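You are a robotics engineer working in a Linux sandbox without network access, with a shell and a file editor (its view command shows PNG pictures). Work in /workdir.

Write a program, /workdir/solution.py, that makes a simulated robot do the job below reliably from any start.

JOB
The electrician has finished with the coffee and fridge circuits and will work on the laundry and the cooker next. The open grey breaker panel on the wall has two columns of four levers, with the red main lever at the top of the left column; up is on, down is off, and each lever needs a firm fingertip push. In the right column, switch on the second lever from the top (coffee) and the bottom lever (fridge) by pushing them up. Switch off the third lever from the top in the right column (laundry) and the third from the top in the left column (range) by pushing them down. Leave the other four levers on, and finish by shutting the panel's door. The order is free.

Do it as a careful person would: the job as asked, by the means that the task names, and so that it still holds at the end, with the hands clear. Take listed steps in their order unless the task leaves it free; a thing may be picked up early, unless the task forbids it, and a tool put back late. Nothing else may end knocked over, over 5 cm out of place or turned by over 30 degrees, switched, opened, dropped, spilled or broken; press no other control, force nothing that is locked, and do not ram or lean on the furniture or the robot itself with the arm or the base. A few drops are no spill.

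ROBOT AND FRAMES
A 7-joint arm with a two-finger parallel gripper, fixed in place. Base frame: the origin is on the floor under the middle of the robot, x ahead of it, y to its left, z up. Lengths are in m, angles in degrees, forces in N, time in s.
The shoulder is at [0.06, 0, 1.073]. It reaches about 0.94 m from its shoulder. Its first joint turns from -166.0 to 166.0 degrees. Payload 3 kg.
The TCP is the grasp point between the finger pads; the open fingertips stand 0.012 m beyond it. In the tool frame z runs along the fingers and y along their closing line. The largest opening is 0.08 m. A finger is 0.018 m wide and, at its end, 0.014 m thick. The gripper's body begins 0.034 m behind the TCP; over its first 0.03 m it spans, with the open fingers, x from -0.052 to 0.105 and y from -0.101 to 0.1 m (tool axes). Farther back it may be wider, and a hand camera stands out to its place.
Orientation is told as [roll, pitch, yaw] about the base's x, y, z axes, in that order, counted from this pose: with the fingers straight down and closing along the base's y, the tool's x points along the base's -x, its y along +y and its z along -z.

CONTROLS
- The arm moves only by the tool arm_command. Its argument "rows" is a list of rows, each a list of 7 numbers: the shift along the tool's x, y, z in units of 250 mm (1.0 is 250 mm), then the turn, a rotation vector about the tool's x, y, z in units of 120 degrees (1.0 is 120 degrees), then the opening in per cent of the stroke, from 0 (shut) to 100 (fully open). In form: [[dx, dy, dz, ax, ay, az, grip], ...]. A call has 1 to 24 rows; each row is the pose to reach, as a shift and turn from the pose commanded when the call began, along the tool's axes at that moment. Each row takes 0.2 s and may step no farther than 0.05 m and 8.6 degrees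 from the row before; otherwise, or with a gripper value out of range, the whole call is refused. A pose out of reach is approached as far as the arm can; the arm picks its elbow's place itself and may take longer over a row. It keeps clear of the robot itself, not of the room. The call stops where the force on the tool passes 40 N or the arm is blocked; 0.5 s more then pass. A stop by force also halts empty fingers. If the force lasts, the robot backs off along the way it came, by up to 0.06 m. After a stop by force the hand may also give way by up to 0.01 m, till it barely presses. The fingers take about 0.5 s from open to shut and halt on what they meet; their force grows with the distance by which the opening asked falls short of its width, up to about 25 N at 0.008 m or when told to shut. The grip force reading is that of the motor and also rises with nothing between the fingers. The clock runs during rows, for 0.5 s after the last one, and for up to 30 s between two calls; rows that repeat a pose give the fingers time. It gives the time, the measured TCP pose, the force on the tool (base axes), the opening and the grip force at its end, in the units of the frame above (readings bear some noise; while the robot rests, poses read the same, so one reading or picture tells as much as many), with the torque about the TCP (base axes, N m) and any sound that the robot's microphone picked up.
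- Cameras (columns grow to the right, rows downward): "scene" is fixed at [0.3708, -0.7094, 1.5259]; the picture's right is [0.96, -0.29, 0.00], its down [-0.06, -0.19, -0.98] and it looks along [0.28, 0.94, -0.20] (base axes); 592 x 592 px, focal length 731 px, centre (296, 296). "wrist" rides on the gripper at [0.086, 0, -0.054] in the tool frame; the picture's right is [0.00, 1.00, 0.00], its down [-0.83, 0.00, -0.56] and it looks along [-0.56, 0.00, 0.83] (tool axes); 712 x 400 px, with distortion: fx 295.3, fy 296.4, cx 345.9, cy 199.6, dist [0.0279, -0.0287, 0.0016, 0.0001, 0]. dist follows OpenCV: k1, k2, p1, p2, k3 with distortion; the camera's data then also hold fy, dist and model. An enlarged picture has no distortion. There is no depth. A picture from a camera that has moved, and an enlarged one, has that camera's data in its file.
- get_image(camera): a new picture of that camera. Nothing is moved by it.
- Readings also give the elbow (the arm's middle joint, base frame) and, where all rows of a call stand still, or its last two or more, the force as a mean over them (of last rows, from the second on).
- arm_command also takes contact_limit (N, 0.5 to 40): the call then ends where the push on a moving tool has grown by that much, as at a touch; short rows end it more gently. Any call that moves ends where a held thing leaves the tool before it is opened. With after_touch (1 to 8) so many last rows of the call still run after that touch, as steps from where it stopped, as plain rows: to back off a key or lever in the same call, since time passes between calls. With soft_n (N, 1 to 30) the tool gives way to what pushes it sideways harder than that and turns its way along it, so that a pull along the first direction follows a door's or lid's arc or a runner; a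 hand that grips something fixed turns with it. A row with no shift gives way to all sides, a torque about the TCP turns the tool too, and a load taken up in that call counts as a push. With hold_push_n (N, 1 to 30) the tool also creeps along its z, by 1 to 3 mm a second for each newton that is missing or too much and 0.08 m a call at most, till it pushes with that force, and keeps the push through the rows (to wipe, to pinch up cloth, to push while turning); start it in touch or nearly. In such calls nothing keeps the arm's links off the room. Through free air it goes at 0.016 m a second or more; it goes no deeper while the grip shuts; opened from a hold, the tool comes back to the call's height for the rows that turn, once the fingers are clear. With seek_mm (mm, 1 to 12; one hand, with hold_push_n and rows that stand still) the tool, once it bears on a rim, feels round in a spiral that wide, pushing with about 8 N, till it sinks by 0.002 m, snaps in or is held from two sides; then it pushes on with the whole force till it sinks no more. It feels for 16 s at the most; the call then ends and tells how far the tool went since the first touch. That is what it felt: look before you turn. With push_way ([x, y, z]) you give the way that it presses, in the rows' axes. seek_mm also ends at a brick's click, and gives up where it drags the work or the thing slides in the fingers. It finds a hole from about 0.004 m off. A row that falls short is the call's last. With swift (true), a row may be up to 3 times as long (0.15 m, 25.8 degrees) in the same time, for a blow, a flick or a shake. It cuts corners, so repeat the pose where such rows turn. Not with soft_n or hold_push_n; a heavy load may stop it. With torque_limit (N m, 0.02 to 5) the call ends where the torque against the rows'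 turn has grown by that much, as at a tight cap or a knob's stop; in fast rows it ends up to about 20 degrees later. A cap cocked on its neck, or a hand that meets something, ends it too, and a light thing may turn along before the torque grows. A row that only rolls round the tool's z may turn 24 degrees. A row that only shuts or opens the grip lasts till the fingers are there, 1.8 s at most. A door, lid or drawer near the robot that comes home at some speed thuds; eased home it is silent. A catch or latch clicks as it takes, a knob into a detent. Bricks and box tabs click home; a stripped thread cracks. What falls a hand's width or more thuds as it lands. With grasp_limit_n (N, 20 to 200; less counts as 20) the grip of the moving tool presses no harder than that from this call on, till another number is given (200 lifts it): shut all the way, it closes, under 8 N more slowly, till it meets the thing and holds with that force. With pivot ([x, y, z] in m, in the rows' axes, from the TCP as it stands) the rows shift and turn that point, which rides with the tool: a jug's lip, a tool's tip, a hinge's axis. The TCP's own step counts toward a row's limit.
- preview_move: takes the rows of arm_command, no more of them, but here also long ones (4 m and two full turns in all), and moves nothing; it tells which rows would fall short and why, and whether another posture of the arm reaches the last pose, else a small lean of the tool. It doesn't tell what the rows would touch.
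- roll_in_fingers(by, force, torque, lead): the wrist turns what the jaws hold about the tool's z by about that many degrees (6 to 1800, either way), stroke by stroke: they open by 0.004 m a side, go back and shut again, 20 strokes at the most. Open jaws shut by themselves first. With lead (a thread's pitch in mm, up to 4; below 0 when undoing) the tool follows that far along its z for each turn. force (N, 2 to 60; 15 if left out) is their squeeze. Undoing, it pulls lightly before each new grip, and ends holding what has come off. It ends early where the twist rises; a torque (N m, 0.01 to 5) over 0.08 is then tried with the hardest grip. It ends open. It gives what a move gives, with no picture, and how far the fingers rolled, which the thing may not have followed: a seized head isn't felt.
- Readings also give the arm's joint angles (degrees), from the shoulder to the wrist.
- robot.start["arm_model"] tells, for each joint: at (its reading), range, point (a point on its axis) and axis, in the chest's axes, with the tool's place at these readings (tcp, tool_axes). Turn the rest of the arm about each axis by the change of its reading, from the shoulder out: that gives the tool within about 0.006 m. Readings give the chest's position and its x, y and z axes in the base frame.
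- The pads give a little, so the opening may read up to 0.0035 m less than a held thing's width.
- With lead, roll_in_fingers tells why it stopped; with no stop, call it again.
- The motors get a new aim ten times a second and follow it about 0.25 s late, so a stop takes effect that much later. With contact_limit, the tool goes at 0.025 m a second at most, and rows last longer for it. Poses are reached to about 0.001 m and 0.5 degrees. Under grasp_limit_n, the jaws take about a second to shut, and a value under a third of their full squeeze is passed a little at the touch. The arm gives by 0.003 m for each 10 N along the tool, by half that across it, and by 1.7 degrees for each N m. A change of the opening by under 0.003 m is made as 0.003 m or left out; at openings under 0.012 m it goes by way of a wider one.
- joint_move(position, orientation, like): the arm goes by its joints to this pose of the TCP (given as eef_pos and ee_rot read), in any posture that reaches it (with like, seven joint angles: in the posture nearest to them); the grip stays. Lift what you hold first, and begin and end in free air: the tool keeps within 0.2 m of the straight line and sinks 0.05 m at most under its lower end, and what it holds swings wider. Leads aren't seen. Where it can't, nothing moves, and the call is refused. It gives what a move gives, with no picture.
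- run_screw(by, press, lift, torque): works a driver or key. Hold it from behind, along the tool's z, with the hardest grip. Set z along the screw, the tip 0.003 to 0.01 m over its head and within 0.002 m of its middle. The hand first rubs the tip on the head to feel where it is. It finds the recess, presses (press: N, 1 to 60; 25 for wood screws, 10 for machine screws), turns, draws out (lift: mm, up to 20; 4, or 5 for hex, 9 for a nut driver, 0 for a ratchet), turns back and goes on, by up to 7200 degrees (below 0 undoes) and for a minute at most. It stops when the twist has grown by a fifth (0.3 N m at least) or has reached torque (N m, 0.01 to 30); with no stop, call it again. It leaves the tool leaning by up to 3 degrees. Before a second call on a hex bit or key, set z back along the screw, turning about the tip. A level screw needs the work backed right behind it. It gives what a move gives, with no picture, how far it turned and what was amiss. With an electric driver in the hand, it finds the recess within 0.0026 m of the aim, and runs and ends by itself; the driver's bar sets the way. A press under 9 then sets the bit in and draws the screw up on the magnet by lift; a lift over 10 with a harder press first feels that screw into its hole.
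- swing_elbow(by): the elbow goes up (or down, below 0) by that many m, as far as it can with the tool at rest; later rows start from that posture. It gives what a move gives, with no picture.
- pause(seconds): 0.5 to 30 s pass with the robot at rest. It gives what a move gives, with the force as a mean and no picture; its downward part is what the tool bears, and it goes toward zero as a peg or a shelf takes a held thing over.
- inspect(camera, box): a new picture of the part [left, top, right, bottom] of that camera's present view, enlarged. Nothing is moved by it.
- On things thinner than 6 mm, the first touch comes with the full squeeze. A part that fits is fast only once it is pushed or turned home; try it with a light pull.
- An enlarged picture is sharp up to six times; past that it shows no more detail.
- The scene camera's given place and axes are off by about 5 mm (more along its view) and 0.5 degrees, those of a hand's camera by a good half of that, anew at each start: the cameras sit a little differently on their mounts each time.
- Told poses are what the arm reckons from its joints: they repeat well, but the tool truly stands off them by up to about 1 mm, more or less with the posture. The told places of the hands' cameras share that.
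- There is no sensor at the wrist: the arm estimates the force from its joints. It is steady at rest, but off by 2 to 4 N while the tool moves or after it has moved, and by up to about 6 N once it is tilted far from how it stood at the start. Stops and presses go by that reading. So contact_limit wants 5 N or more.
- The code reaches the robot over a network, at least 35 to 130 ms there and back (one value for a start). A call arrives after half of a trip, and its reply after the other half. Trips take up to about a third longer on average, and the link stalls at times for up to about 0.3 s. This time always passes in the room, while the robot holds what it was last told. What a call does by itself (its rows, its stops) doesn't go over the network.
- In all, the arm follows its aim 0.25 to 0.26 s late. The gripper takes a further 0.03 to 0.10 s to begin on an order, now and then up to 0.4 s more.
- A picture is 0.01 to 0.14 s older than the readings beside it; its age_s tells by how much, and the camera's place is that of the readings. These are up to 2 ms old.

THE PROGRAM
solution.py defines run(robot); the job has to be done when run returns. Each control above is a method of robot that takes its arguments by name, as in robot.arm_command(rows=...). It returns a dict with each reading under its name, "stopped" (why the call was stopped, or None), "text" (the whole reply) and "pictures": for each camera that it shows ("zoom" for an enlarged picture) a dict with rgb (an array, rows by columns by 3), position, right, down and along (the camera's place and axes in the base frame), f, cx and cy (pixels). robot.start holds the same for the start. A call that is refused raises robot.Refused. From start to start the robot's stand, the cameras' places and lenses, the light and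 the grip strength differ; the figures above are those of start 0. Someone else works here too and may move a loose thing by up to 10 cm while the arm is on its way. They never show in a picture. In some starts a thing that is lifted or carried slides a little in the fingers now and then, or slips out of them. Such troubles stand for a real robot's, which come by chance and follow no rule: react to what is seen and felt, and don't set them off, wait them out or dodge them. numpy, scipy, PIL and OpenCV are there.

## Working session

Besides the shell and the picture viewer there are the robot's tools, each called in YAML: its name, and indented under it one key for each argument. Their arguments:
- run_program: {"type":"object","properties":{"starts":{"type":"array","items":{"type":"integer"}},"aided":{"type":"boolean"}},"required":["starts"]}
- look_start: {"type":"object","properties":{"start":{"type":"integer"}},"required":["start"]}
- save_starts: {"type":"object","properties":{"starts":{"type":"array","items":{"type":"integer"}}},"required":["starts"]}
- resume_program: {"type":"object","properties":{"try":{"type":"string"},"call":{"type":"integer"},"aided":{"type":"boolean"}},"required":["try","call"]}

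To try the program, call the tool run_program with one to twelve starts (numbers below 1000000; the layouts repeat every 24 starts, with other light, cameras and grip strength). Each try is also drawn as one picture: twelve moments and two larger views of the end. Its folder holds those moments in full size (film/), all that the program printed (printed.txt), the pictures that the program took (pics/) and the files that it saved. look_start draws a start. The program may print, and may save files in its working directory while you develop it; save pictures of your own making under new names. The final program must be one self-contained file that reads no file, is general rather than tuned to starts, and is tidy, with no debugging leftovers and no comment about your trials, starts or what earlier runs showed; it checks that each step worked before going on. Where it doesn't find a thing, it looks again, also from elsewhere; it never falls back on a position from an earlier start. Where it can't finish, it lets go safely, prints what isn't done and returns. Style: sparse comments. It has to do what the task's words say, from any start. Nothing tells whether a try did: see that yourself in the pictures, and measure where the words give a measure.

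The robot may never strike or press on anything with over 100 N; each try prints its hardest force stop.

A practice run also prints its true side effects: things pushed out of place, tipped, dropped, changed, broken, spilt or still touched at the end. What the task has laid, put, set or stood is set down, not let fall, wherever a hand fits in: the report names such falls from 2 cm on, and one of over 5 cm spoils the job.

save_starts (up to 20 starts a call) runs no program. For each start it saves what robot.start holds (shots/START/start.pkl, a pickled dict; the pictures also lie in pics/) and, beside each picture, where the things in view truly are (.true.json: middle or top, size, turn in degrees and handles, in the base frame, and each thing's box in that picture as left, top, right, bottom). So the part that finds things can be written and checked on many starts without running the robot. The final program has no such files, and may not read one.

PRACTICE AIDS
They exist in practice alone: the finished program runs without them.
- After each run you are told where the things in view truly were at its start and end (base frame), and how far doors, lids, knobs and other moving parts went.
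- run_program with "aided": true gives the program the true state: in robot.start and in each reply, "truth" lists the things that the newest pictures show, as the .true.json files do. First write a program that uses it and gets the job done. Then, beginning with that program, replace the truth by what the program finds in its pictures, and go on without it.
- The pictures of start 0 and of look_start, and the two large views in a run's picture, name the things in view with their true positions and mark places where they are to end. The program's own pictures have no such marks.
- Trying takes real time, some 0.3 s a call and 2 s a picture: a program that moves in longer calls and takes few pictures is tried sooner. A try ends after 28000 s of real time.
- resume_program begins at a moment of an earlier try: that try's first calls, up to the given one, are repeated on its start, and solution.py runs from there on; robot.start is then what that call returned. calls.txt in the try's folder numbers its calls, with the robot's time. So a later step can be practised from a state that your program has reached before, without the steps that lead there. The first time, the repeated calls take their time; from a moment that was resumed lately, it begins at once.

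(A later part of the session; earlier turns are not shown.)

```bash
cd /workdir && cp dev/final.py dev/final_v5.py && cp dev/final.py solution.py && sed -n 1,46p solution.py && echo ... && sed -n 80,186p solution.py && echo ... && sed -n 340,364p solution.py && echo ... && sed -n 404,610p solution.py; awk 'length>110' solution.py; grep -n "open(\|pickle\|truth" solution.py; python - <<'EOF'
import ast,re
src=open('/workdir/solution.py').read()
t=ast.parse(src)
names=[n.name for n in ast.walk(t) if isinstance(n,(ast.FunctionDef,ast.ClassDef))]
names+=[x.id for n in t.body if isinstance(n,ast.Assign) for tg in n.targets for x in ast.walk(tg) if isinstance(x,ast.Name)]
print('unused:',[n for n in names if len(re.findall(r'\b'+n+r'\b',src))<2])
EOF
```

```text
"""Switches four breakers of an open wall panel with the fingertips, then shuts its door."""
import cv2
import numpy as np
from scipy.ndimage import gaussian_filter, grey_closing, map_coordinates, maximum_filter
from scipy.optimize import least_squares
from scipy.spatial.transform import Rotation

# Panel coordinates are (out of the wall, left, up), from the middle of the eight lever pivots.
COLUMNS = {"left": 0.075, "right": -0.075}
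ROWS = {1: 0.15, 2: 0.05, 3: -0.05, 4: -0.15}
PIVOTS = {(side, row): np.array([0.0, left, up])
          for side, left in COLUMNS.items() for row, up in ROWS.items()}
MAIN = ("left", 1)
ON, OFF = 1, -1
JOB = {("right", 2): ON, ("right", 4): ON, ("right", 3): OFF, ("left", 3): OFF}

# The panel's make: rectangles as (middle from the pivot, half width, half height).
PLATE = (np.array([0.0027, 0.0, 0.0]), 0.020, 0.028)
LABEL = (np.array([0.0012, 0.0, -0.042]), 0.050, 0.0095)
LEVER_LENGTH, LEVER_WIDTH, LEVER_THICKNESS = 0.031, 0.022, 0.008
LEVER_OVER, LEVER_AT_STOP = 10.0, 22.0
HINGE = np.array([0.043, 0.162, 0.0])
DOOR_WIDTH, DOOR_THICKNESS, DOOR_BOTTOM, DOOR_TOP = 0.323, 0.006, -0.225, 0.255
BELOW_HANDLE, ABOVE_HANDLE, DOOR_OVERLAP = -0.135, 0.115, 0.021
DOOR_SHUT, DOOR_AJAR = 2.0, 5.0

# Per direction: the fingers' dip, the fingertip's distance from the panel's face, and
# its place along the push when clear of the lever and when the lever is at its stop.
STROKES = {ON: (29.0, 0.017, -0.040, -0.0055), OFF: (18.0, 0.018, -0.033, -0.0015)}
# The hand is turned so that its wide body clears the door and the rim.
HAND_YAW = {"left": 15.0, "right": -8.0}
STAND_OFF = 0.08
SIDE_PLACES = ([0.29, -0.34, 0], [0.31, -0.30, 0.03], [0.27, -0.32, -0.02])
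GOOD_FIT = 0.45

SHOULDER = np.array([0.06, 0.0, 0.0])
DETOUR_RADIUS = 0.36
# Metres and degrees a row: slow enough for a force stop to catch an unforeseen touch gently.
ROW_SHIFT, ROW_TURN = 0.01, 3.0
FINGERTIP, FINGER_SIDE, FINGER_CORNER = 0.012, 0.014, 0.004
FINGERS_DOWN = np.diag([-1.0, 1.0, -1.0])
UP = np.array([0.0, 0.0, 1.0])
OPEN, SHUT = 100.0, 0.0


class Trouble(Exception):
...

class Arm:
    def __init__(self, robot):
        self.robot = robot
        self.reading = robot.start
        self.pose = measured_pose(self.reading)
        self.grip = OPEN
        self.heard_click = False
        camera = View(robot.start["pictures"]["wrist"])
        self.camera_place = self.pose[1].T @ (camera.position - self.pose[0])
        self.camera_axes = camera.axes @ self.pose[1]

    def fingertip(self):
        position, axes = measured_pose(self.reading)
        return position + FINGERTIP * axes[:, 2]

    def force(self):
        return np.array(self.reading["force"], float)

    def _divide(self, poses, step):
        path, last = [], self.pose
        for pose in poses:
            shift, swing = difference(last, pose)
            count = 1 + int(max(np.linalg.norm(shift) / step, np.linalg.norm(swing) / ROW_TURN))
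            for part in np.arange(1, count + 1) / count:
                path.append((last[0] + part * shift, turned_by(last[1], part * swing)))
            last = pose
        return path

    def _row(self, pose):
        shift, swing = difference(self.pose, pose)
        return [*(self.pose[1].T @ shift / 0.25).tolist(), *(swing / 120.0).tolist(), self.grip]

    def follow(self, poses, step=ROW_SHIFT, slack=0.005, **options):
        """Runs through the poses; False if stopped or left more than slack behind."""
        path = self._divide(poses, step)
        for first in range(0, len(path), 24):
            part = path[first:first + 24]
            self.reading = self.robot.arm_command(rows=[self._row(p) for p in part], **options)
            self.heard_click |= "click" in self.reading["text"]
            reached = measured_pose(self.reading)
            shift, swing = difference(part[-1], reached)
            if self.reading["stopped"] or np.linalg.norm(shift) > slack or np.linalg.norm(swing) > 5:
                self.pose = reached
                return False
            self.pose = part[-1]
        return True

    def raise_elbow(self):
        try:
            self.reading = self.robot.swing_elbow(by=0.3)
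        except self.robot.Refused:
            pass

    def _detour(self, goal):
        here, there = round_shoulder(self.pose[0]), round_shoulder(goal[0])
        swing = difference(self.pose, goal)[1]
        detour = []
        for part in (0.0, 0.33, 0.67):
            radius, bearing, height = here + part * (there - here)
            position = from_shoulder(max(radius, DETOUR_RADIUS), bearing, height)
            detour.append((position, turned_by(self.pose[1], part * swing)))
        return detour

    def in_reach(self, poses):
        return "fall short" not in self.robot.preview_move(rows=[self._row(p) for p in poses])["text"]

    def require_unstopped(self):
        if self.reading["stopped"]:
            raise Trouble(f"the arm met something ({self.reading['stopped']})")

    def reach(self, pose, *onward):
        """Moves through free air, straight or round the shoulder, if all the poses are in reach."""
        for attempt in range(2):
            if attempt:
                self.raise_elbow()
            routes = ([pose], self._detour(pose) + [pose])
            route = next((route for route in routes if self.in_reach([*route, *onward])), None)
            if route is None:
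                continue
            if self.follow(route + [pose] * 2):
                return True
            self.require_unstopped()
        return False

    def travel(self, pose):
        if not self.reach(pose):
            raise Trouble("a pose is out of reach")

    def look(self, place, target, roll=0.0):
        """A wrist picture from a place, the camera hanging under the hand; None if out of reach."""
        along = unit(target - place)
        right = unit(np.cross(UP, along))
        axes = turn("z", roll) @ np.array([right, np.cross(along, right), along])
        tool = axes.T @ self.camera_axes
        self.grip = OPEN
        if not self.reach((place - tool @ self.camera_place, tool)):
            return None
        return View(self.robot.get_image(camera="wrist")["pictures"]["wrist"])

    def back_off(self):
        position, axes = self.pose = measured_pose(self.reading)
        self.follow([(position - 0.08 * axes[:, 2], axes)], contact_limit=15)


class View:
    def __init__(self, picture):
...

def find_panel(arm):
    """Looks ahead and round about, then measures the panel from the front and the side."""
    for bearing, height, rise in ((0, 1.38, 2), (40, 1.35, 0), (20, 1.35, 0), (-30, 1.38, 0),
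                                  (65, 1.38, 0), (10, 1.45, -20), (10, 1.45, 12)):
        place = from_shoulder(0.25, bearing, height)
        first = arm.look(place, place + turn("ZY", bearing, -rise)[:, 0])
        panel = first and guess_panel(first)
        if panel is None:
            continue
        for _ in range(2):
            panel, hits = fit_panel(panel, [first])
        if hits < GOOD_FIT:
            continue
        arm.raise_elbow()
        # The rolled view lets the fit tell the camera's mounting error from the panel's height.
        rolled = next(panel.views(arm, ([0.38, 0, 0], [0.33, 0, 0], [0.35, -0.1, 0]), roll=50), None)
        side = next(panel.views(arm, ([0.31, -0.29, 0], *SIDE_PLACES)), None)
        views = [view for view in (first, rolled, side) if view is not None]
        panel, hits = fit_panel(panel, views)
        if len(views) > 1 and hits >= GOOD_FIT:
            return panel, views
    raise Trouble("the breaker panel wasn't found")


...
    """Pushes a lever in small steps; True if it was felt to reach its stop."""
    dip, depth, travel, stop = STROKES[way]
    depth -= deeper
    outward = panel.axes[:, 0]

    def pose(out, along):
        return panel.fingertip_pose(PIVOTS[lever] + [out, 0, way * along], HAND_YAW[lever[0]], dip)

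    def progress():
        return way * (panel.from_base(arm.fingertip()) - PIVOTS[lever])[2]

    arm.grip = SHUT
    if not arm.reach(pose(STAND_OFF, travel)):
        return False
    if not arm.follow([pose(depth, travel)], contact_limit=12):
        arm.travel(pose(STAND_OFF, travel))
        return False

    idle, out, reached = arm.force(), depth, progress()
    stalls, at_stop = 0, False
    while travel < stop + 0.030 and reached < stop + 0.008:
        travel += 0.0025
        moving = arm.follow([pose(out, travel)] * 3, slack=0.04)
        before, reached = reached, progress()
        stalls = stalls + 1 if reached - before < 0.0006 else 0
        firm = stalls > 1 or stalls > 0 and np.linalg.norm(arm.force()) > 27
        at_stop = reached > stop - 0.006 and (firm or not moving)
        if at_stop or not moving:
            break
        # The lever's end swings out from the wall; giving way to it keeps the force low.
        out = np.clip(out + 0.00015 * (arm.force() - idle) @ outward, depth, depth + 0.005)
    arm.follow([pose(out, reached - 0.005)] * 2, step=0.006)
    arm.travel(pose(STAND_OFF, reached - 0.005))
    return at_stop


def lever_name(lever):
    return f"lever {lever[1]} of the {lever[0]} column"


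def is_switched(way, angle, stop_felt):
    """A felt stop wants the picture only to agree; without it the picture has to show the stop."""
    if angle is None:
        return stop_felt
    return way * angle >= (LEVER_OVER if stop_felt else LEVER_AT_STOP)


def switch_levers(arm, panel, views):
    pending, felt = list(JOB), {}
    for deeper in (0.0, -0.002, 0.002):
        for lever in pending:
            felt[lever] = push_lever(arm, panel, lever, JOB[lever], deeper)
        panel, angles = read_levers(arm, panel, views)
        pending = [lever for lever, way in JOB.items() if not is_switched(way, angles[lever], felt[lever])]
        if not pending:
            break
    else:
        raise Trouble("not switched: " + ", ".join(map(lever_name, pending)))
    for lever, angle in angles.items():
        if lever not in JOB and angle is not None and angle < 0:
            print(f"Not as asked: {lever_name(lever)} looks off.")
    return panel


def door_point(angle, radius, height, outside=0.0):
    """A point of the door, opened by angle, that far from its outer face."""
    sin, cos = np.sin(np.radians(angle)), np.cos(np.radians(angle))
    along, outward = np.array([sin, -cos, 0]), np.array([cos, sin, 0])
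    return HINGE + np.multiply.outer(radius, along) + np.multiply.outer(height, UP) + outside * outward


def read_door(panel, view, least):
    """The door's angle from its top, bottom and free edges; None if they don't show."""
    parts = np.linspace(0.1, 0.95, 48)
    radii = np.array([parts, parts, np.ones_like(parts)]) * DOOR_WIDTH
    heights = DOOR_BOTTOM + (DOOR_TOP - DOOR_BOTTOM) * np.array([0 * parts, 0 * parts + 1, parts])
    best_score, best = 0.45, None
    for angle in np.arange(least, 150, 0.25):
        points = door_point(angle, radii, heights, -DOOR_THICKNESS / 2)
        pixels = panel.pixels(view, points)
        step = 1.5 * panel.normals(view, points, unit(points[:, -1:] - points[:, :1]))
        change = np.nan_to_num(sample(view.shade, pixels + step) - sample(view.shade, pixels - step))
        contrast = np.abs(change.reshape(-1, 6).mean(1))
        score = (contrast / (contrast + 0.06)).mean()
        if score > best_score:
            best_score, best = score, angle
    return best


def look_at_door(arm, panel, least):
    for view in panel.views(arm, (SIDE_PLACES[0], [0.41, -0.36, 0.015], [0.45, -0.05, 0.04])):
        angle = read_door(panel, view, least)
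        if angle is not None:
            return angle
    return None


class DoorPush:
    """The hand's poses for shutting the door; yaw and dip hold while the door is wide open."""

    def __init__(self, panel, height, yaw, dip):
        self.panel, self.height, self.yaw, self.dip = panel, height, yaw, dip

    def pose(self, angle, gap=0.0, back=0.0, left=0.0):
        """The fingers on the door's face, or round its edge while it is open past their line."""
        yaw = np.interp(angle, [20, 60], [0, self.yaw])
        dip = np.interp(angle, [30, 90], [25, self.dip])
        past = np.radians(angle + yaw - 90)
        hook, lean = max(past, 0), min(past, 0)
        apart = gap + FINGER_SIDE * np.cos(lean) - FINGER_CORNER * np.sin(lean)
        radius = DOOR_WIDTH - DOOR_OVERLAP * np.cos(hook) + apart * np.sin(hook)
        outside = DOOR_OVERLAP * np.sin(hook) + apart * np.cos(hook)
        point = door_point(angle, radius, self.height, outside)
        return self.panel.fingertip_pose(point + turn("z", -yaw) @ [back, left, 0], yaw, dip)

    def entry(self, angle):
        return [self.pose(angle, 0.02, back=0.07, left=-0.15), self.pose(angle, 0.02, back=0.06),
                self.pose(angle, 0.02)]

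    def sweep(self, start, end, step):
        return [self.pose(angle) for angle in [*np.arange(start, end, -step), end]]


def door_pushes(panel, angle):
    """Yields ways to hold the hand, beginning with the easiest for the arm."""
    bearing = round_shoulder(panel.to_base(door_point(angle, DOOR_WIDTH, 0.0)))[1]
    for height in (BELOW_HANDLE, ABOVE_HANDLE) if bearing > 60 else (ABOVE_HANDLE, BELOW_HANDLE):
        for dip in (25, 10):
            for yaw in sorted((-30, -15, 0, 10, 20, 30), key=lambda yaw: abs(yaw - bearing + 58)):
                yield DoorPush(panel, height, yaw, dip)


def swing_door(arm, panel, angle):
    """Swings the door nearly to, holding the hand another way where the arm falls short."""
    arm.raise_elbow()
    arm.grip, behind = SHUT, False
    for push in door_pushes(panel, angle):
        entry = push.entry(angle)
        onward = entry[1:] + push.sweep(angle, 0, 12)
        if not (arm.in_reach(onward) if behind else arm.reach(entry[0], *onward)):
            continue
        if arm.follow(entry[1:]):
            if arm.follow(push.sweep(angle, DOOR_AJAR, 1.5)):
                return push
            out, left, _ = panel.from_base(arm.fingertip()) - HINGE
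            angle, behind = min(angle, np.degrees(np.arctan2(out, -left))), True
        arm.require_unstopped()
        arm.back_off()
        arm.raise_elbow()
    raise Trouble("the door is out of reach")


def press_door(arm, push):
    """Eases the door into its catch; True if that clicked or the door was pressed home."""
    arm.follow([push.pose(0, 0.003)] * 3, step=0.002, contact_limit=12)
    home = arm.heard_click
    for limit in (8, 28):
        if not home:
            arm.follow([push.pose(0, -0.010)], step=0.0006, contact_limit=limit)
            gap = (push.panel.from_base(arm.fingertip()) - HINGE)[0] - FINGER_CORNER
            home = arm.heard_click or gap < 0.003
    arm.back_off()
    return home


def shut_door(arm, panel):
    angle = look_at_door(arm, panel, least=45)
    if angle is None:
        raise Trouble("the open door can't be seen")
    for _ in range(3):
        arm.heard_click = False
        home = press_door(arm, swing_door(arm, panel, angle))
        angle = look_at_door(arm, panel, least=0)
        if home and (angle is None or angle <= DOOR_SHUT):
            return
        if angle is None:
            raise Trouble("the door didn't go home and can't be seen")
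    raise Trouble(f"the door isn't home; it looks open by {angle:.0f} degrees")


def run(robot):
    arm = Arm(robot)
    remaining = "switching the levers and shutting the door"
    try:
        panel, views = find_panel(arm)
        panel = switch_levers(arm, panel, views)
        remaining = "shutting the door"
        shut_door(arm, panel)
        print("Done: coffee and fridge are on, laundry and range are off, the door is shut.")
    except (Trouble, robot.Refused) as trouble:
        print(f"Not done: {remaining}. Reason: {trouble}")
        try:
            arm.back_off()
        except robot.Refused:
            pass
unused: ['run']
```

run_program:
  starts: [100,101,102,103,104,105,106,107,108,109,110,111]

```text
start 100: the program ran to its end; ended at 208 s after 129 calls; force stops 0; side effects: none; picture: runs/022_start100/film.png
truly, at the start (base frame, m): coffee breaker middle [0.766, 0.025, 1.378], turned to -25.0 degrees (shut -25.0, open 25.0); fridge breaker middle [0.766, 0.025, 1.178], turned to -25.0 degrees (shut -25.0, open 25.0); laundry breaker middle [0.766, 0.025, 1.292], turned to 25.0 degrees (shut -25.0, open 25.0); range breaker middle [0.766, 0.175, 1.292], turned to 25.0 degrees (shut -25.0, open 25.0); breaker panel door middle [0.594, 0.341, 1.35], turned to 120.0 degrees (shut 0.0, open 120.0); lights breaker middle [0.766, 0.025, 1.492], turned to 25.0 degrees (shut -25.0, open 25.0)
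truly, at the end (base frame, m): breaker panel door middle [0.74, 0.098, 1.35], turned to -0.0 degrees (shut 0.0, open 120.0)
truly, parts that move: coffee breaker turns from -25 (shut) to 25 (open) degrees: -25 at the start, -25 to 25 on the way, 25 at the end; fridge breaker turns from -25 (shut) to 25 (open) degrees: -25 at the start, -25 to 25 on the way, 25 at the end; laundry breaker turns from -25 (shut) to 25 (open) degrees: 25 at the start, -25 to 25 on the way, -25 at the end; range breaker turns from -25 (shut) to 25 (open) degrees: 25 at the start, -25 to 25 on the way, -25 at the end; breaker panel door turns from 0 (shut) to 120 (open) degrees: 120 at the start, -0 to 120 on the way, -0 at the end; lights breaker turns from -25 (shut) to 25 (open) degrees: 25 at the start, 25 to 25 on the way, 25 at the end; counter breaker turns from -25 (shut) to 25 (open) degrees: 25 at the start, 25 to 25 on the way, 25 at the end; main breaker turns from -25 (shut) to 25 (open) degrees: 25 at the start, 25 to 25 on the way, 25 at the end
Done: coffee and fridge are on, laundry and range are off, the door is shut.

start 101: the program ran to its end; ended at 217 s after 129 calls; force stops 0; side effects: none; picture: runs/022_start101/film.png
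truly, at the start (base frame, m): coffee breaker middle [0.765, -0.025, 1.378], turned to -25.0 degrees (shut -25.0, open 25.0); fridge breaker middle [0.765, -0.025, 1.178], turned to -25.0 degrees (shut -25.0, open 25.0); laundry breaker middle [0.765, -0.025, 1.292], turned to 25.0 degrees (shut -25.0, open 25.0); range breaker middle [0.765, 0.125, 1.292], turned to 25.0 degrees (shut -25.0, open 25.0); breaker panel door middle [0.594, 0.292, 1.35], turned to 120.0 degrees (shut 0.0, open 120.0); main breaker middle [0.765, 0.125, 1.492], turned to 25.0 degrees (shut -25.0, open 25.0); counter breaker middle [0.765, 0.125, 1.392], turned to 25.0 degrees (shut -25.0, open 25.0); lights breaker middle [0.765, -0.025, 1.492], turned to 25.0 degrees (shut -25.0, open 25.0)
truly, at the end (base frame, m): breaker panel door middle [0.74, 0.048, 1.35], turned to -0.0 degrees (shut 0.0, open 120.0)
truly, parts that move: coffee breaker turns from -25 (shut) to 25 (open) degrees: -25 at the start, -25 to 25 on the way, 25 at the end; fridge breaker turns from -25 (shut) to 25 (open) degrees: -25 at the start, -25 to 25 on the way, 25 at the end; laundry breaker turns from -25 (shut) to 25 (open) degrees: 25 at the start, -25 to 25 on the way, -25 at the end; range breaker turns from -25 (shut) to 25 (open) degrees: 25 at the start, -25 to 25 on the way, -25 at the end; breaker panel door turns from 0 (shut) to 120 (open) degrees: 120 at the start, -0 to 120 on the way, -0 at the end; main breaker turns from -25 (shut) to 25 (open) degrees: 25 at the start, 25 to 25 on the way, 25 at the end; counter breaker turns from -25 (shut) to 25 (open) degrees: 25 at the start, 25 to 25 on the way, 25 at the end; lights breaker turns from -25 (shut) to 25 (open) degrees: 25 at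 the start, 25 to 25 on the way, 25 at the end
Done: coffee and fridge are on, laundry and range are off, the door is shut.

start 102: the program ran to its end; ended at 215 s after 128 calls; force stops 0; side effects: none; picture: runs/022_start102/film.png
truly, at the start (base frame, m): coffee breaker middle [0.765, -0.075, 1.378], turned to -25.0 degrees (shut -25.0, open 25.0); fridge breaker middle [0.765, -0.075, 1.178], turned to -25.0 degrees (shut -25.0, open 25.0); laundry breaker middle [0.765, -0.075, 1.292], turned to 25.0 degrees (shut -25.0, open 25.0); range breaker middle [0.766, 0.075, 1.292], turned to 25.0 degrees (shut -25.0, open 25.0); breaker panel door middle [0.594, 0.241, 1.35], turned to 120.0 degrees (shut 0.0, open 120.0); main breaker middle [0.766, 0.075, 1.492], turned to 25.0 degrees (shut -25.0, open 25.0)
truly, at the end (base frame, m): breaker panel door middle [0.74, -0.002, 1.35], turned to -0.0 degrees (shut 0.0, open 120.0)
truly, parts that move: coffee breaker turns from -25 (shut) to 25 (open) degrees: -25 at the start, -25 to 25 on the way, 25 at the end; fridge breaker turns from -25 (shut) to 25 (open) degrees: -25 at the start, -25 to 25 on the way, 25 at the end; laundry breaker turns from -25 (shut) to 25 (open) degrees: 25 at the start, -25 to 25 on the way, -25 at the end; range breaker turns from -25 (shut) to 25 (open) degrees: 25 at the start, -25 to 25 on the way, -25 at the end; breaker panel door turns from 0 (shut) to 120 (open) degrees: 120 at the start, -0 to 120 on the way, -0 at the end; main breaker turns from -25 (shut) to 25 (open) degrees: 25 at the start, 25 to 25 on the way, 25 at the end; counter breaker turns from -25 (shut) to 25 (open) degrees: 25 at the start, 25 to 25 on the way,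 25 at the end; lights breaker turns from -25 (shut) to 25 (open) degrees: 25 at the start, 25 to 25 on the way, 25 at the end
Done: coffee and fridge are on, laundry and range are off, the door is shut.

start 103: the program ran to its end; ended at 219 s after 127 calls; force stops 0; side effects: none; picture: runs/022_start103/film.png
truly, at the start (base frame, m): coffee breaker middle [0.765, 0.025, 1.378], turned to -25.0 degrees (shut -25.0, open 25.0); fridge breaker middle [0.765, 0.025, 1.178], turned to -25.0 degrees (shut -25.0, open 25.0); laundry breaker middle [0.765, 0.025, 1.292], turned to 25.0 degrees (shut -25.0, open 25.0); range breaker middle [0.765, 0.175, 1.292], turned to 25.0 degrees (shut -25.0, open 25.0); breaker panel door middle [0.594, 0.342, 1.35], turned to 120.0 degrees (shut 0.0, open 120.0)
truly, at the end (base frame, m): breaker panel door middle [0.74, 0.098, 1.35], turned to -0.0 degrees (shut 0.0, open 120.0)
truly, parts that move: coffee breaker turns from -25 (shut) to 25 (open) degrees: -25 at the start, -25 to 25 on the way, 25 at the end; fridge breaker turns from -25 (shut) to 25 (open) degrees: -25 at the start, -25 to 25 on the way, 25 at the end; laundry breaker turns from -25 (shut) to 25 (open) degrees: 25 at the start, -25 to 25 on the way, -25 at the end; range breaker turns from -25 (shut) to 25 (open) degrees: 25 at the start, -25 to 25 on the way, -25 at the end; breaker panel door turns from 0 (shut) to 120 (open) degrees: 120 at the start, -0 to 120 on the way, -0 at the end; lights breaker turns from -25 (shut) to 25 (open) degrees: 25 at the start, 25 to 25 on the way, 25 at the end; counter breaker turns from -25 (shut) to 25 (open) degrees: 25 at the start, 25 to 25 on the way, 25 at the end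; main breaker turns from -25 (shut) to 25 (open) degrees: 25 at the start, 25 to 25 on the way, 25 at the end
Done: coffee and fridge are on, laundry and range are off, the door is shut.

start 104: the program ran to its end; ended at 207 s after 128 calls; force stops 0; side effects: none; picture: runs/022_start104/film.png
truly, at the start (base frame, m): coffee breaker middle [0.765, -0.025, 1.378], turned to -25.0 degrees (shut -25.0, open 25.0); fridge breaker middle [0.765, -0.025, 1.178], turned to -25.0 degrees (shut -25.0, open 25.0); laundry breaker middle [0.765, -0.025, 1.292], turned to 25.0 degrees (shut -25.0, open 25.0); range breaker middle [0.766, 0.125, 1.292], turned to 25.0 degrees (shut -25.0, open 25.0); breaker panel door middle [0.594, 0.291, 1.35], turned to 120.0 degrees (shut 0.0, open 120.0)
truly, at the end (base frame, m): breaker panel door middle [0.74, 0.048, 1.35], turned to -0.0 degrees (shut 0.0, open 120.0)
truly, parts that move: coffee breaker turns from -25 (shut) to 25 (open) degrees: -25 at the start, -25 to 25 on the way, 25 at the end; fridge breaker turns from -25 (shut) to 25 (open) degrees: -25 at the start, -25 to 25 on the way, 25 at the end; laundry breaker turns from -25 (shut) to 25 (open) degrees: 25 at the start, -25 to 25 on the way, -25 at the end; range breaker turns from -25 (shut) to 25 (open) degrees: 25 at the start, -25 to 25 on the way, -25 at the end; breaker panel door turns from 0 (shut) to 120 (open) degrees: 120 at the start, -0 to 120 on the way, -0 at the end; lights breaker turns from -25 (shut) to 25 (open) degrees: 25 at the start, 25 to 25 on the way, 25 at the end; counter breaker turns from -25 (shut) to 25 (open) degrees: 25 at the start, 25 to 25 on the way, 25 at the end; main breaker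 turns from -25 (shut) to 25 (open) degrees: 25 at the start, 25 to 25 on the way, 25 at the end
Done: coffee and fridge are on, laundry and range are off, the door is shut.

start 105: the program ran to its end; ended at 204 s after 125 calls; force stops 0; side effects: none; picture: runs/022_start105/film.png
truly, at the start (base frame, m): coffee breaker middle [0.765, -0.075, 1.378], turned to -25.0 degrees (shut -25.0, open 25.0); fridge breaker middle [0.765, -0.075, 1.178], turned to -25.0 degrees (shut -25.0, open 25.0); laundry breaker middle [0.765, -0.075, 1.292], turned to 25.0 degrees (shut -25.0, open 25.0); range breaker middle [0.765, 0.075, 1.292], turned to 25.0 degrees (shut -25.0, open 25.0); breaker panel door middle [0.594, 0.242, 1.35], turned to 120.0 degrees (shut 0.0, open 120.0); lights breaker middle [0.765, -0.075, 1.492], turned to 25.0 degrees (shut -25.0, open 25.0); main breaker middle [0.765, 0.075, 1.492], turned to 25.0 degrees (shut -25.0, open 25.0)
truly, at the end (base frame, m): breaker panel door middle [0.74, -0.002, 1.35], turned to -0.0 degrees (shut 0.0, open 120.0)
truly, parts that move: coffee breaker turns from -25 (shut) to 25 (open) degrees: -25 at the start, -25 to 25 on the way, 25 at the end; fridge breaker turns from -25 (shut) to 25 (open) degrees: -25 at the start, -25 to 25 on the way, 25 at the end; laundry breaker turns from -25 (shut) to 25 (open) degrees: 25 at the start, -25 to 25 on the way, -25 at the end; range breaker turns from -25 (shut) to 25 (open) degrees: 25 at the start, -25 to 25 on the way, -25 at the end; breaker panel door turns from 0 (shut) to 120 (open) degrees: 120 at the start, -0 to 120 on the way, -0 at the end; lights breaker turns from -25 (shut) to 25 (open) degrees: 25 at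 the start, 25 to 25 on the way, 25 at the end; main breaker turns from -25 (shut) to 25 (open) degrees: 25 at the start, 25 to 25 on the way, 25 at the end; counter breaker turns from -25 (shut) to 25 (open) degrees: 25 at the start, 25 to 25 on the way, 25 at the end
Done: coffee and fridge are on, laundry and range are off, the door is shut.

start 106: the program ran to its end; ended at 213 s after 130 calls; force stops 0; side effects: none; picture: runs/022_start106/film.png
truly, at the start (base frame, m): coffee breaker middle [0.765, 0.025, 1.378], turned to -25.0 degrees (shut -25.0, open 25.0); fridge breaker middle [0.765, 0.025, 1.178], turned to -25.0 degrees (shut -25.0, open 25.0); laundry breaker middle [0.765, 0.025, 1.292], turned to 25.0 degrees (shut -25.0, open 25.0); range breaker middle [0.765, 0.175, 1.292], turned to 25.0 degrees (shut -25.0, open 25.0); breaker panel door middle [0.594, 0.342, 1.35], turned to 120.0 degrees (shut 0.0, open 120.0); lights breaker middle [0.765, 0.025, 1.492], turned to 25.0 degrees (shut -25.0, open 25.0)
truly, at the end (base frame, m): breaker panel door middle [0.74, 0.098, 1.35], turned to -0.0 degrees (shut 0.0, open 120.0)
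truly, parts that move: coffee breaker turns from -25 (shut) to 25 (open) degrees: -25 at the start, -25 to 25 on the way, 25 at the end; fridge breaker turns from -25 (shut) to 25 (open) degrees: -25 at the start, -25 to 25 on the way, 25 at the end; laundry breaker turns from -25 (shut) to 25 (open) degrees: 25 at the start, -25 to 25 on the way, -25 at the end; range breaker turns from -25 (shut) to 25 (open) degrees: 25 at the start, -25 to 25 on the way, -25 at the end; breaker panel door turns from 0 (shut) to 120 (open) degrees: 120 at the start, -0 to 120 on the way, -0 at the end; lights breaker turns from -25 (shut) to 25 (open) degrees: 25 at the start, 25 to 25 on the way, 25 at the end; counter breaker turns from -25 (shut) to 25 (open) degrees: 25 at the start, 25 to 25 on the way, 25 at the end; main breaker turns from -25 (shut) to 25 (open) degrees: 25 at the start, 25 to 25 on the way, 25 at the end
Done: coffee and fridge are on, laundry and range are off, the door is shut.

start 107: the program ran to its end; ended at 215 s after 126 calls; force stops 0; side effects: none; picture: runs/022_start107/film.png
truly, at the start (base frame, m): coffee breaker middle [0.765, -0.025, 1.378], turned to -25.0 degrees (shut -25.0, open 25.0); fridge breaker middle [0.765, -0.025, 1.178], turned to -25.0 degrees (shut -25.0, open 25.0); laundry breaker middle [0.765, -0.025, 1.292], turned to 25.0 degrees (shut -25.0, open 25.0); range breaker middle [0.765, 0.125, 1.292], turned to 25.0 degrees (shut -25.0, open 25.0); breaker panel door middle [0.594, 0.292, 1.35], turned to 120.0 degrees (shut 0.0, open 120.0)
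truly, at the end (base frame, m): breaker panel door middle [0.74, 0.048, 1.35], turned to -0.0 degrees (shut 0.0, open 120.0)
truly, parts that move: coffee breaker turns from -25 (shut) to 25 (open) degrees: -25 at the start, -25 to 25 on the way, 25 at the end; fridge breaker turns from -25 (shut) to 25 (open) degrees: -25 at the start, -25 to 25 on the way, 25 at the end; laundry breaker turns from -25 (shut) to 25 (open) degrees: 25 at the start, -25 to 25 on the way, -25 at the end; range breaker turns from -25 (shut) to 25 (open) degrees: 25 at the start, -25 to 25 on the way, -25 at the end; breaker panel door turns from 0 (shut) to 120 (open) degrees: 120 at the start, -0 to 120 on the way, -0 at the end; lights breaker turns from -25 (shut) to 25 (open) degrees: 25 at the start, 25 to 25 on the way, 25 at the end; counter breaker turns from -25 (shut) to 25 (open) degrees: 25 at the start, 25 to 25 on the way, 25 at the end; main breaker turns from -25 (shut) to 25 (open) degrees: 25 at the start, 25 to 25 on the way, 25 at the end
Done: coffee and fridge are on, laundry and range are off, the door is shut.

start 108: the program ran to its end; ended at 220 s after 130 calls; force stops 0; side effects: none; picture: runs/022_start108/film.png
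truly, at the start (base frame, m): coffee breaker middle [0.765, -0.075, 1.378], turned to -25.0 degrees (shut -25.0, open 25.0); fridge breaker middle [0.765, -0.075, 1.178], turned to -25.0 degrees (shut -25.0, open 25.0); laundry breaker middle [0.765, -0.075, 1.292], turned to 25.0 degrees (shut -25.0, open 25.0); range breaker middle [0.765, 0.075, 1.292], turned to 25.0 degrees (shut -25.0, open 25.0); breaker panel door middle [0.594, 0.242, 1.35], turned to 120.0 degrees (shut 0.0, open 120.0); lights breaker middle [0.765, -0.075, 1.492], turned to 25.0 degrees (shut -25.0, open 25.0); main breaker middle [0.765, 0.075, 1.492], turned to 25.0 degrees (shut -25.0, open 25.0); counter breaker middle [0.765, 0.075, 1.392], turned to 25.0 degrees (shut -25.0, open 25.0)
truly, at the end (base frame, m): breaker panel door middle [0.74, -0.002, 1.35], turned to -0.0 degrees (shut 0.0, open 120.0)
truly, parts that move: coffee breaker turns from -25 (shut) to 25 (open) degrees: -25 at the start, -25 to 25 on the way, 25 at the end; fridge breaker turns from -25 (shut) to 25 (open) degrees: -25 at the start, -25 to 25 on the way, 25 at the end; laundry breaker turns from -25 (shut) to 25 (open) degrees: 25 at the start, -25 to 25 on the way, -25 at the end; range breaker turns from -25 (shut) to 25 (open) degrees: 25 at the start, -25 to 25 on the way, -25 at the end; breaker panel door turns from 0 (shut) to 120 (open) degrees: 120 at the start, -0 to 120 on the way, -0 at the end; lights breaker turns from -25 (shut) to 25 (open) degrees: 25 at the start, 25 to 25 on the way, 25 at the end; main breaker turns from -25 (shut) to 25 (open) degrees: 25 at the start, 25 to 25 on the way, 25 at the end; counter breaker turns from -25 (shut) to 25 (open) degrees: 25 at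 the start, 25 to 25 on the way, 25 at the end
Done: coffee and fridge are on, laundry and range are off, the door is shut.

start 109: the program ran to its end; ended at 212 s after 130 calls; force stops 0; side effects: none; picture: runs/022_start109/film.png
truly, at the start (base frame, m): coffee breaker middle [0.765, 0.025, 1.378], turned to -25.0 degrees (shut -25.0, open 25.0); fridge breaker middle [0.765, 0.025, 1.178], turned to -25.0 degrees (shut -25.0, open 25.0); laundry breaker middle [0.765, 0.025, 1.292], turned to 25.0 degrees (shut -25.0, open 25.0); range breaker middle [0.765, 0.175, 1.292], turned to 25.0 degrees (shut -25.0, open 25.0); breaker panel door middle [0.594, 0.342, 1.35], turned to 120.0 degrees (shut 0.0, open 120.0)
truly, at the end (base frame, m): breaker panel door middle [0.74, 0.098, 1.35], turned to -0.0 degrees (shut 0.0, open 120.0)
truly, parts that move: coffee breaker turns from -25 (shut) to 25 (open) degrees: -25 at the start, -25 to 25 on the way, 25 at the end; fridge breaker turns from -25 (shut) to 25 (open) degrees: -25 at the start, -25 to 25 on the way, 25 at the end; laundry breaker turns from -25 (shut) to 25 (open) degrees: 25 at the start, -25 to 25 on the way, -25 at the end; range breaker turns from -25 (shut) to 25 (open) degrees: 25 at the start, -25 to 25 on the way, -25 at the end; breaker panel door turns from 0 (shut) to 120 (open) degrees: 120 at the start, -0 to 120 on the way, -0 at the end; lights breaker turns from -25 (shut) to 25 (open) degrees: 25 at the start, 25 to 25 on the way, 25 at the end; counter breaker turns from -25 (shut) to 25 (open) degrees: 25 at the start, 25 to 25 on the way, 25 at the end; main breaker turns from -25 (shut) to 25 (open) degrees: 25 at the start, 25 to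 25 on the way, 25 at the end
Done: coffee and fridge are on, laundry and range are off, the door is shut.

start 110: the program ran to its end; ended at 215 s after 131 calls; force stops 0; side effects: none; picture: runs/022_start110/film.png
truly, at the start (base frame, m): coffee breaker middle [0.516, 0.225, 1.378], turned to -25.0 degrees (shut -25.0, open 25.0); fridge breaker middle [0.516, 0.225, 1.178], turned to -25.0 degrees (shut -25.0, open 25.0); laundry breaker middle [0.516, 0.225, 1.292], turned to 25.0 degrees (shut -25.0, open 25.0); range breaker middle [0.516, 0.375, 1.292], turned to 25.0 degrees (shut -25.0, open 25.0); breaker panel door middle [0.344, 0.541, 1.35], turned to 120.0 degrees (shut 0.0, open 120.0); main breaker middle [0.516, 0.375, 1.492], turned to 25.0 degrees (shut -25.0, open 25.0); counter breaker middle [0.516, 0.375, 1.392], turned to 25.0 degrees (shut -25.0, open 25.0); pantry breaker middle [0.516, 0.375, 1.192], turned to 25.0 degrees (shut -25.0, open 25.0)
truly, at the end (base frame, m): breaker panel door middle [0.49, 0.298, 1.35], turned to -0.0 degrees (shut 0.0, open 120.0)
truly, parts that move: coffee breaker turns from -25 (shut) to 25 (open) degrees: -25 at the start, -25 to 25 on the way, 25 at the end; fridge breaker turns from -25 (shut) to 25 (open) degrees: -25 at the start, -25 to 25 on the way, 25 at the end; laundry breaker turns from -25 (shut) to 25 (open) degrees: 25 at the start, -25 to 25 on the way, -25 at the end; range breaker turns from -25 (shut) to 25 (open) degrees: 25 at the start, -25 to 25 on the way, -25 at the end; breaker panel door turns from 0 (shut) to 120 (open) degrees: 120 at the start, -0 to 120 on the way, -0 at the end; main breaker turns from -25 (shut) to 25 (open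) degrees: 25 at the start, 25 to 25 on the way, 25 at the end; counter breaker turns from -25 (shut) to 25 (open) degrees: 25 at the start, 25 to 25 on the way, 25 at the end; pantry breaker turns from -25 (shut) to 25 (open) degrees: 25 at the start, 25 to 25 on the way, 25 at the end
Done: coffee and fridge are on, laundry and range are off, the door is shut.

start 111: the program ran to its end; ended at 210 s after 131 calls; force stops 0; side effects: none; picture: runs/022_start111/film.png
truly, at the start (base frame, m): coffee breaker middle [0.765, 0.025, 1.378], turned to -25.0 degrees (shut -25.0, open 25.0); fridge breaker middle [0.765, 0.025, 1.178], turned to -25.0 degrees (shut -25.0, open 25.0); laundry breaker middle [0.765, 0.025, 1.292], turned to 25.0 degrees (shut -25.0, open 25.0); range breaker middle [0.765, 0.175, 1.292], turned to 25.0 degrees (shut -25.0, open 25.0); breaker panel door middle [0.594, 0.342, 1.35], turned to 120.0 degrees (shut 0.0, open 120.0); lights breaker middle [0.765, 0.025, 1.492], turned to 25.0 degrees (shut -25.0, open 25.0)
truly, at the end (base frame, m): breaker panel door middle [0.74, 0.098, 1.35], turned to -0.0 degrees (shut 0.0, open 120.0)
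truly, parts that move: coffee breaker turns from -25 (shut) to 25 (open) degrees: -25 at the start, -25 to 25 on the way, 25 at the end; fridge breaker turns from -25 (shut) to 25 (open) degrees: -25 at the start, -25 to 25 on the way, 25 at the end; laundry breaker turns from -25 (shut) to 25 (open) degrees: 25 at the start, -25 to 25 on the way, -25 at the end; range breaker turns from -25 (shut) to 25 (open) degrees: 25 at the start, -25 to 25 on the way, -25 at the end; breaker panel door turns from 0 (shut) to 120 (open) degrees: 120 at the start, -0 to 120 on the way, -0 at the end; lights breaker turns from -25 (shut) to 25 (open) degrees: 25 at the start, 25 to 25 on the way, 25 at the end; counter breaker turns from -25 (shut) to 25 (open) degrees: 25 at the start, 25 to 25 on the way, 25 at the end; main breaker turns from -25 (shut) to 25 (open) degrees: 25 at the start, 25 to 25 on the way, 25 at the end
Done: coffee and fridge are on, laundry and range are off, the door is shut.
```

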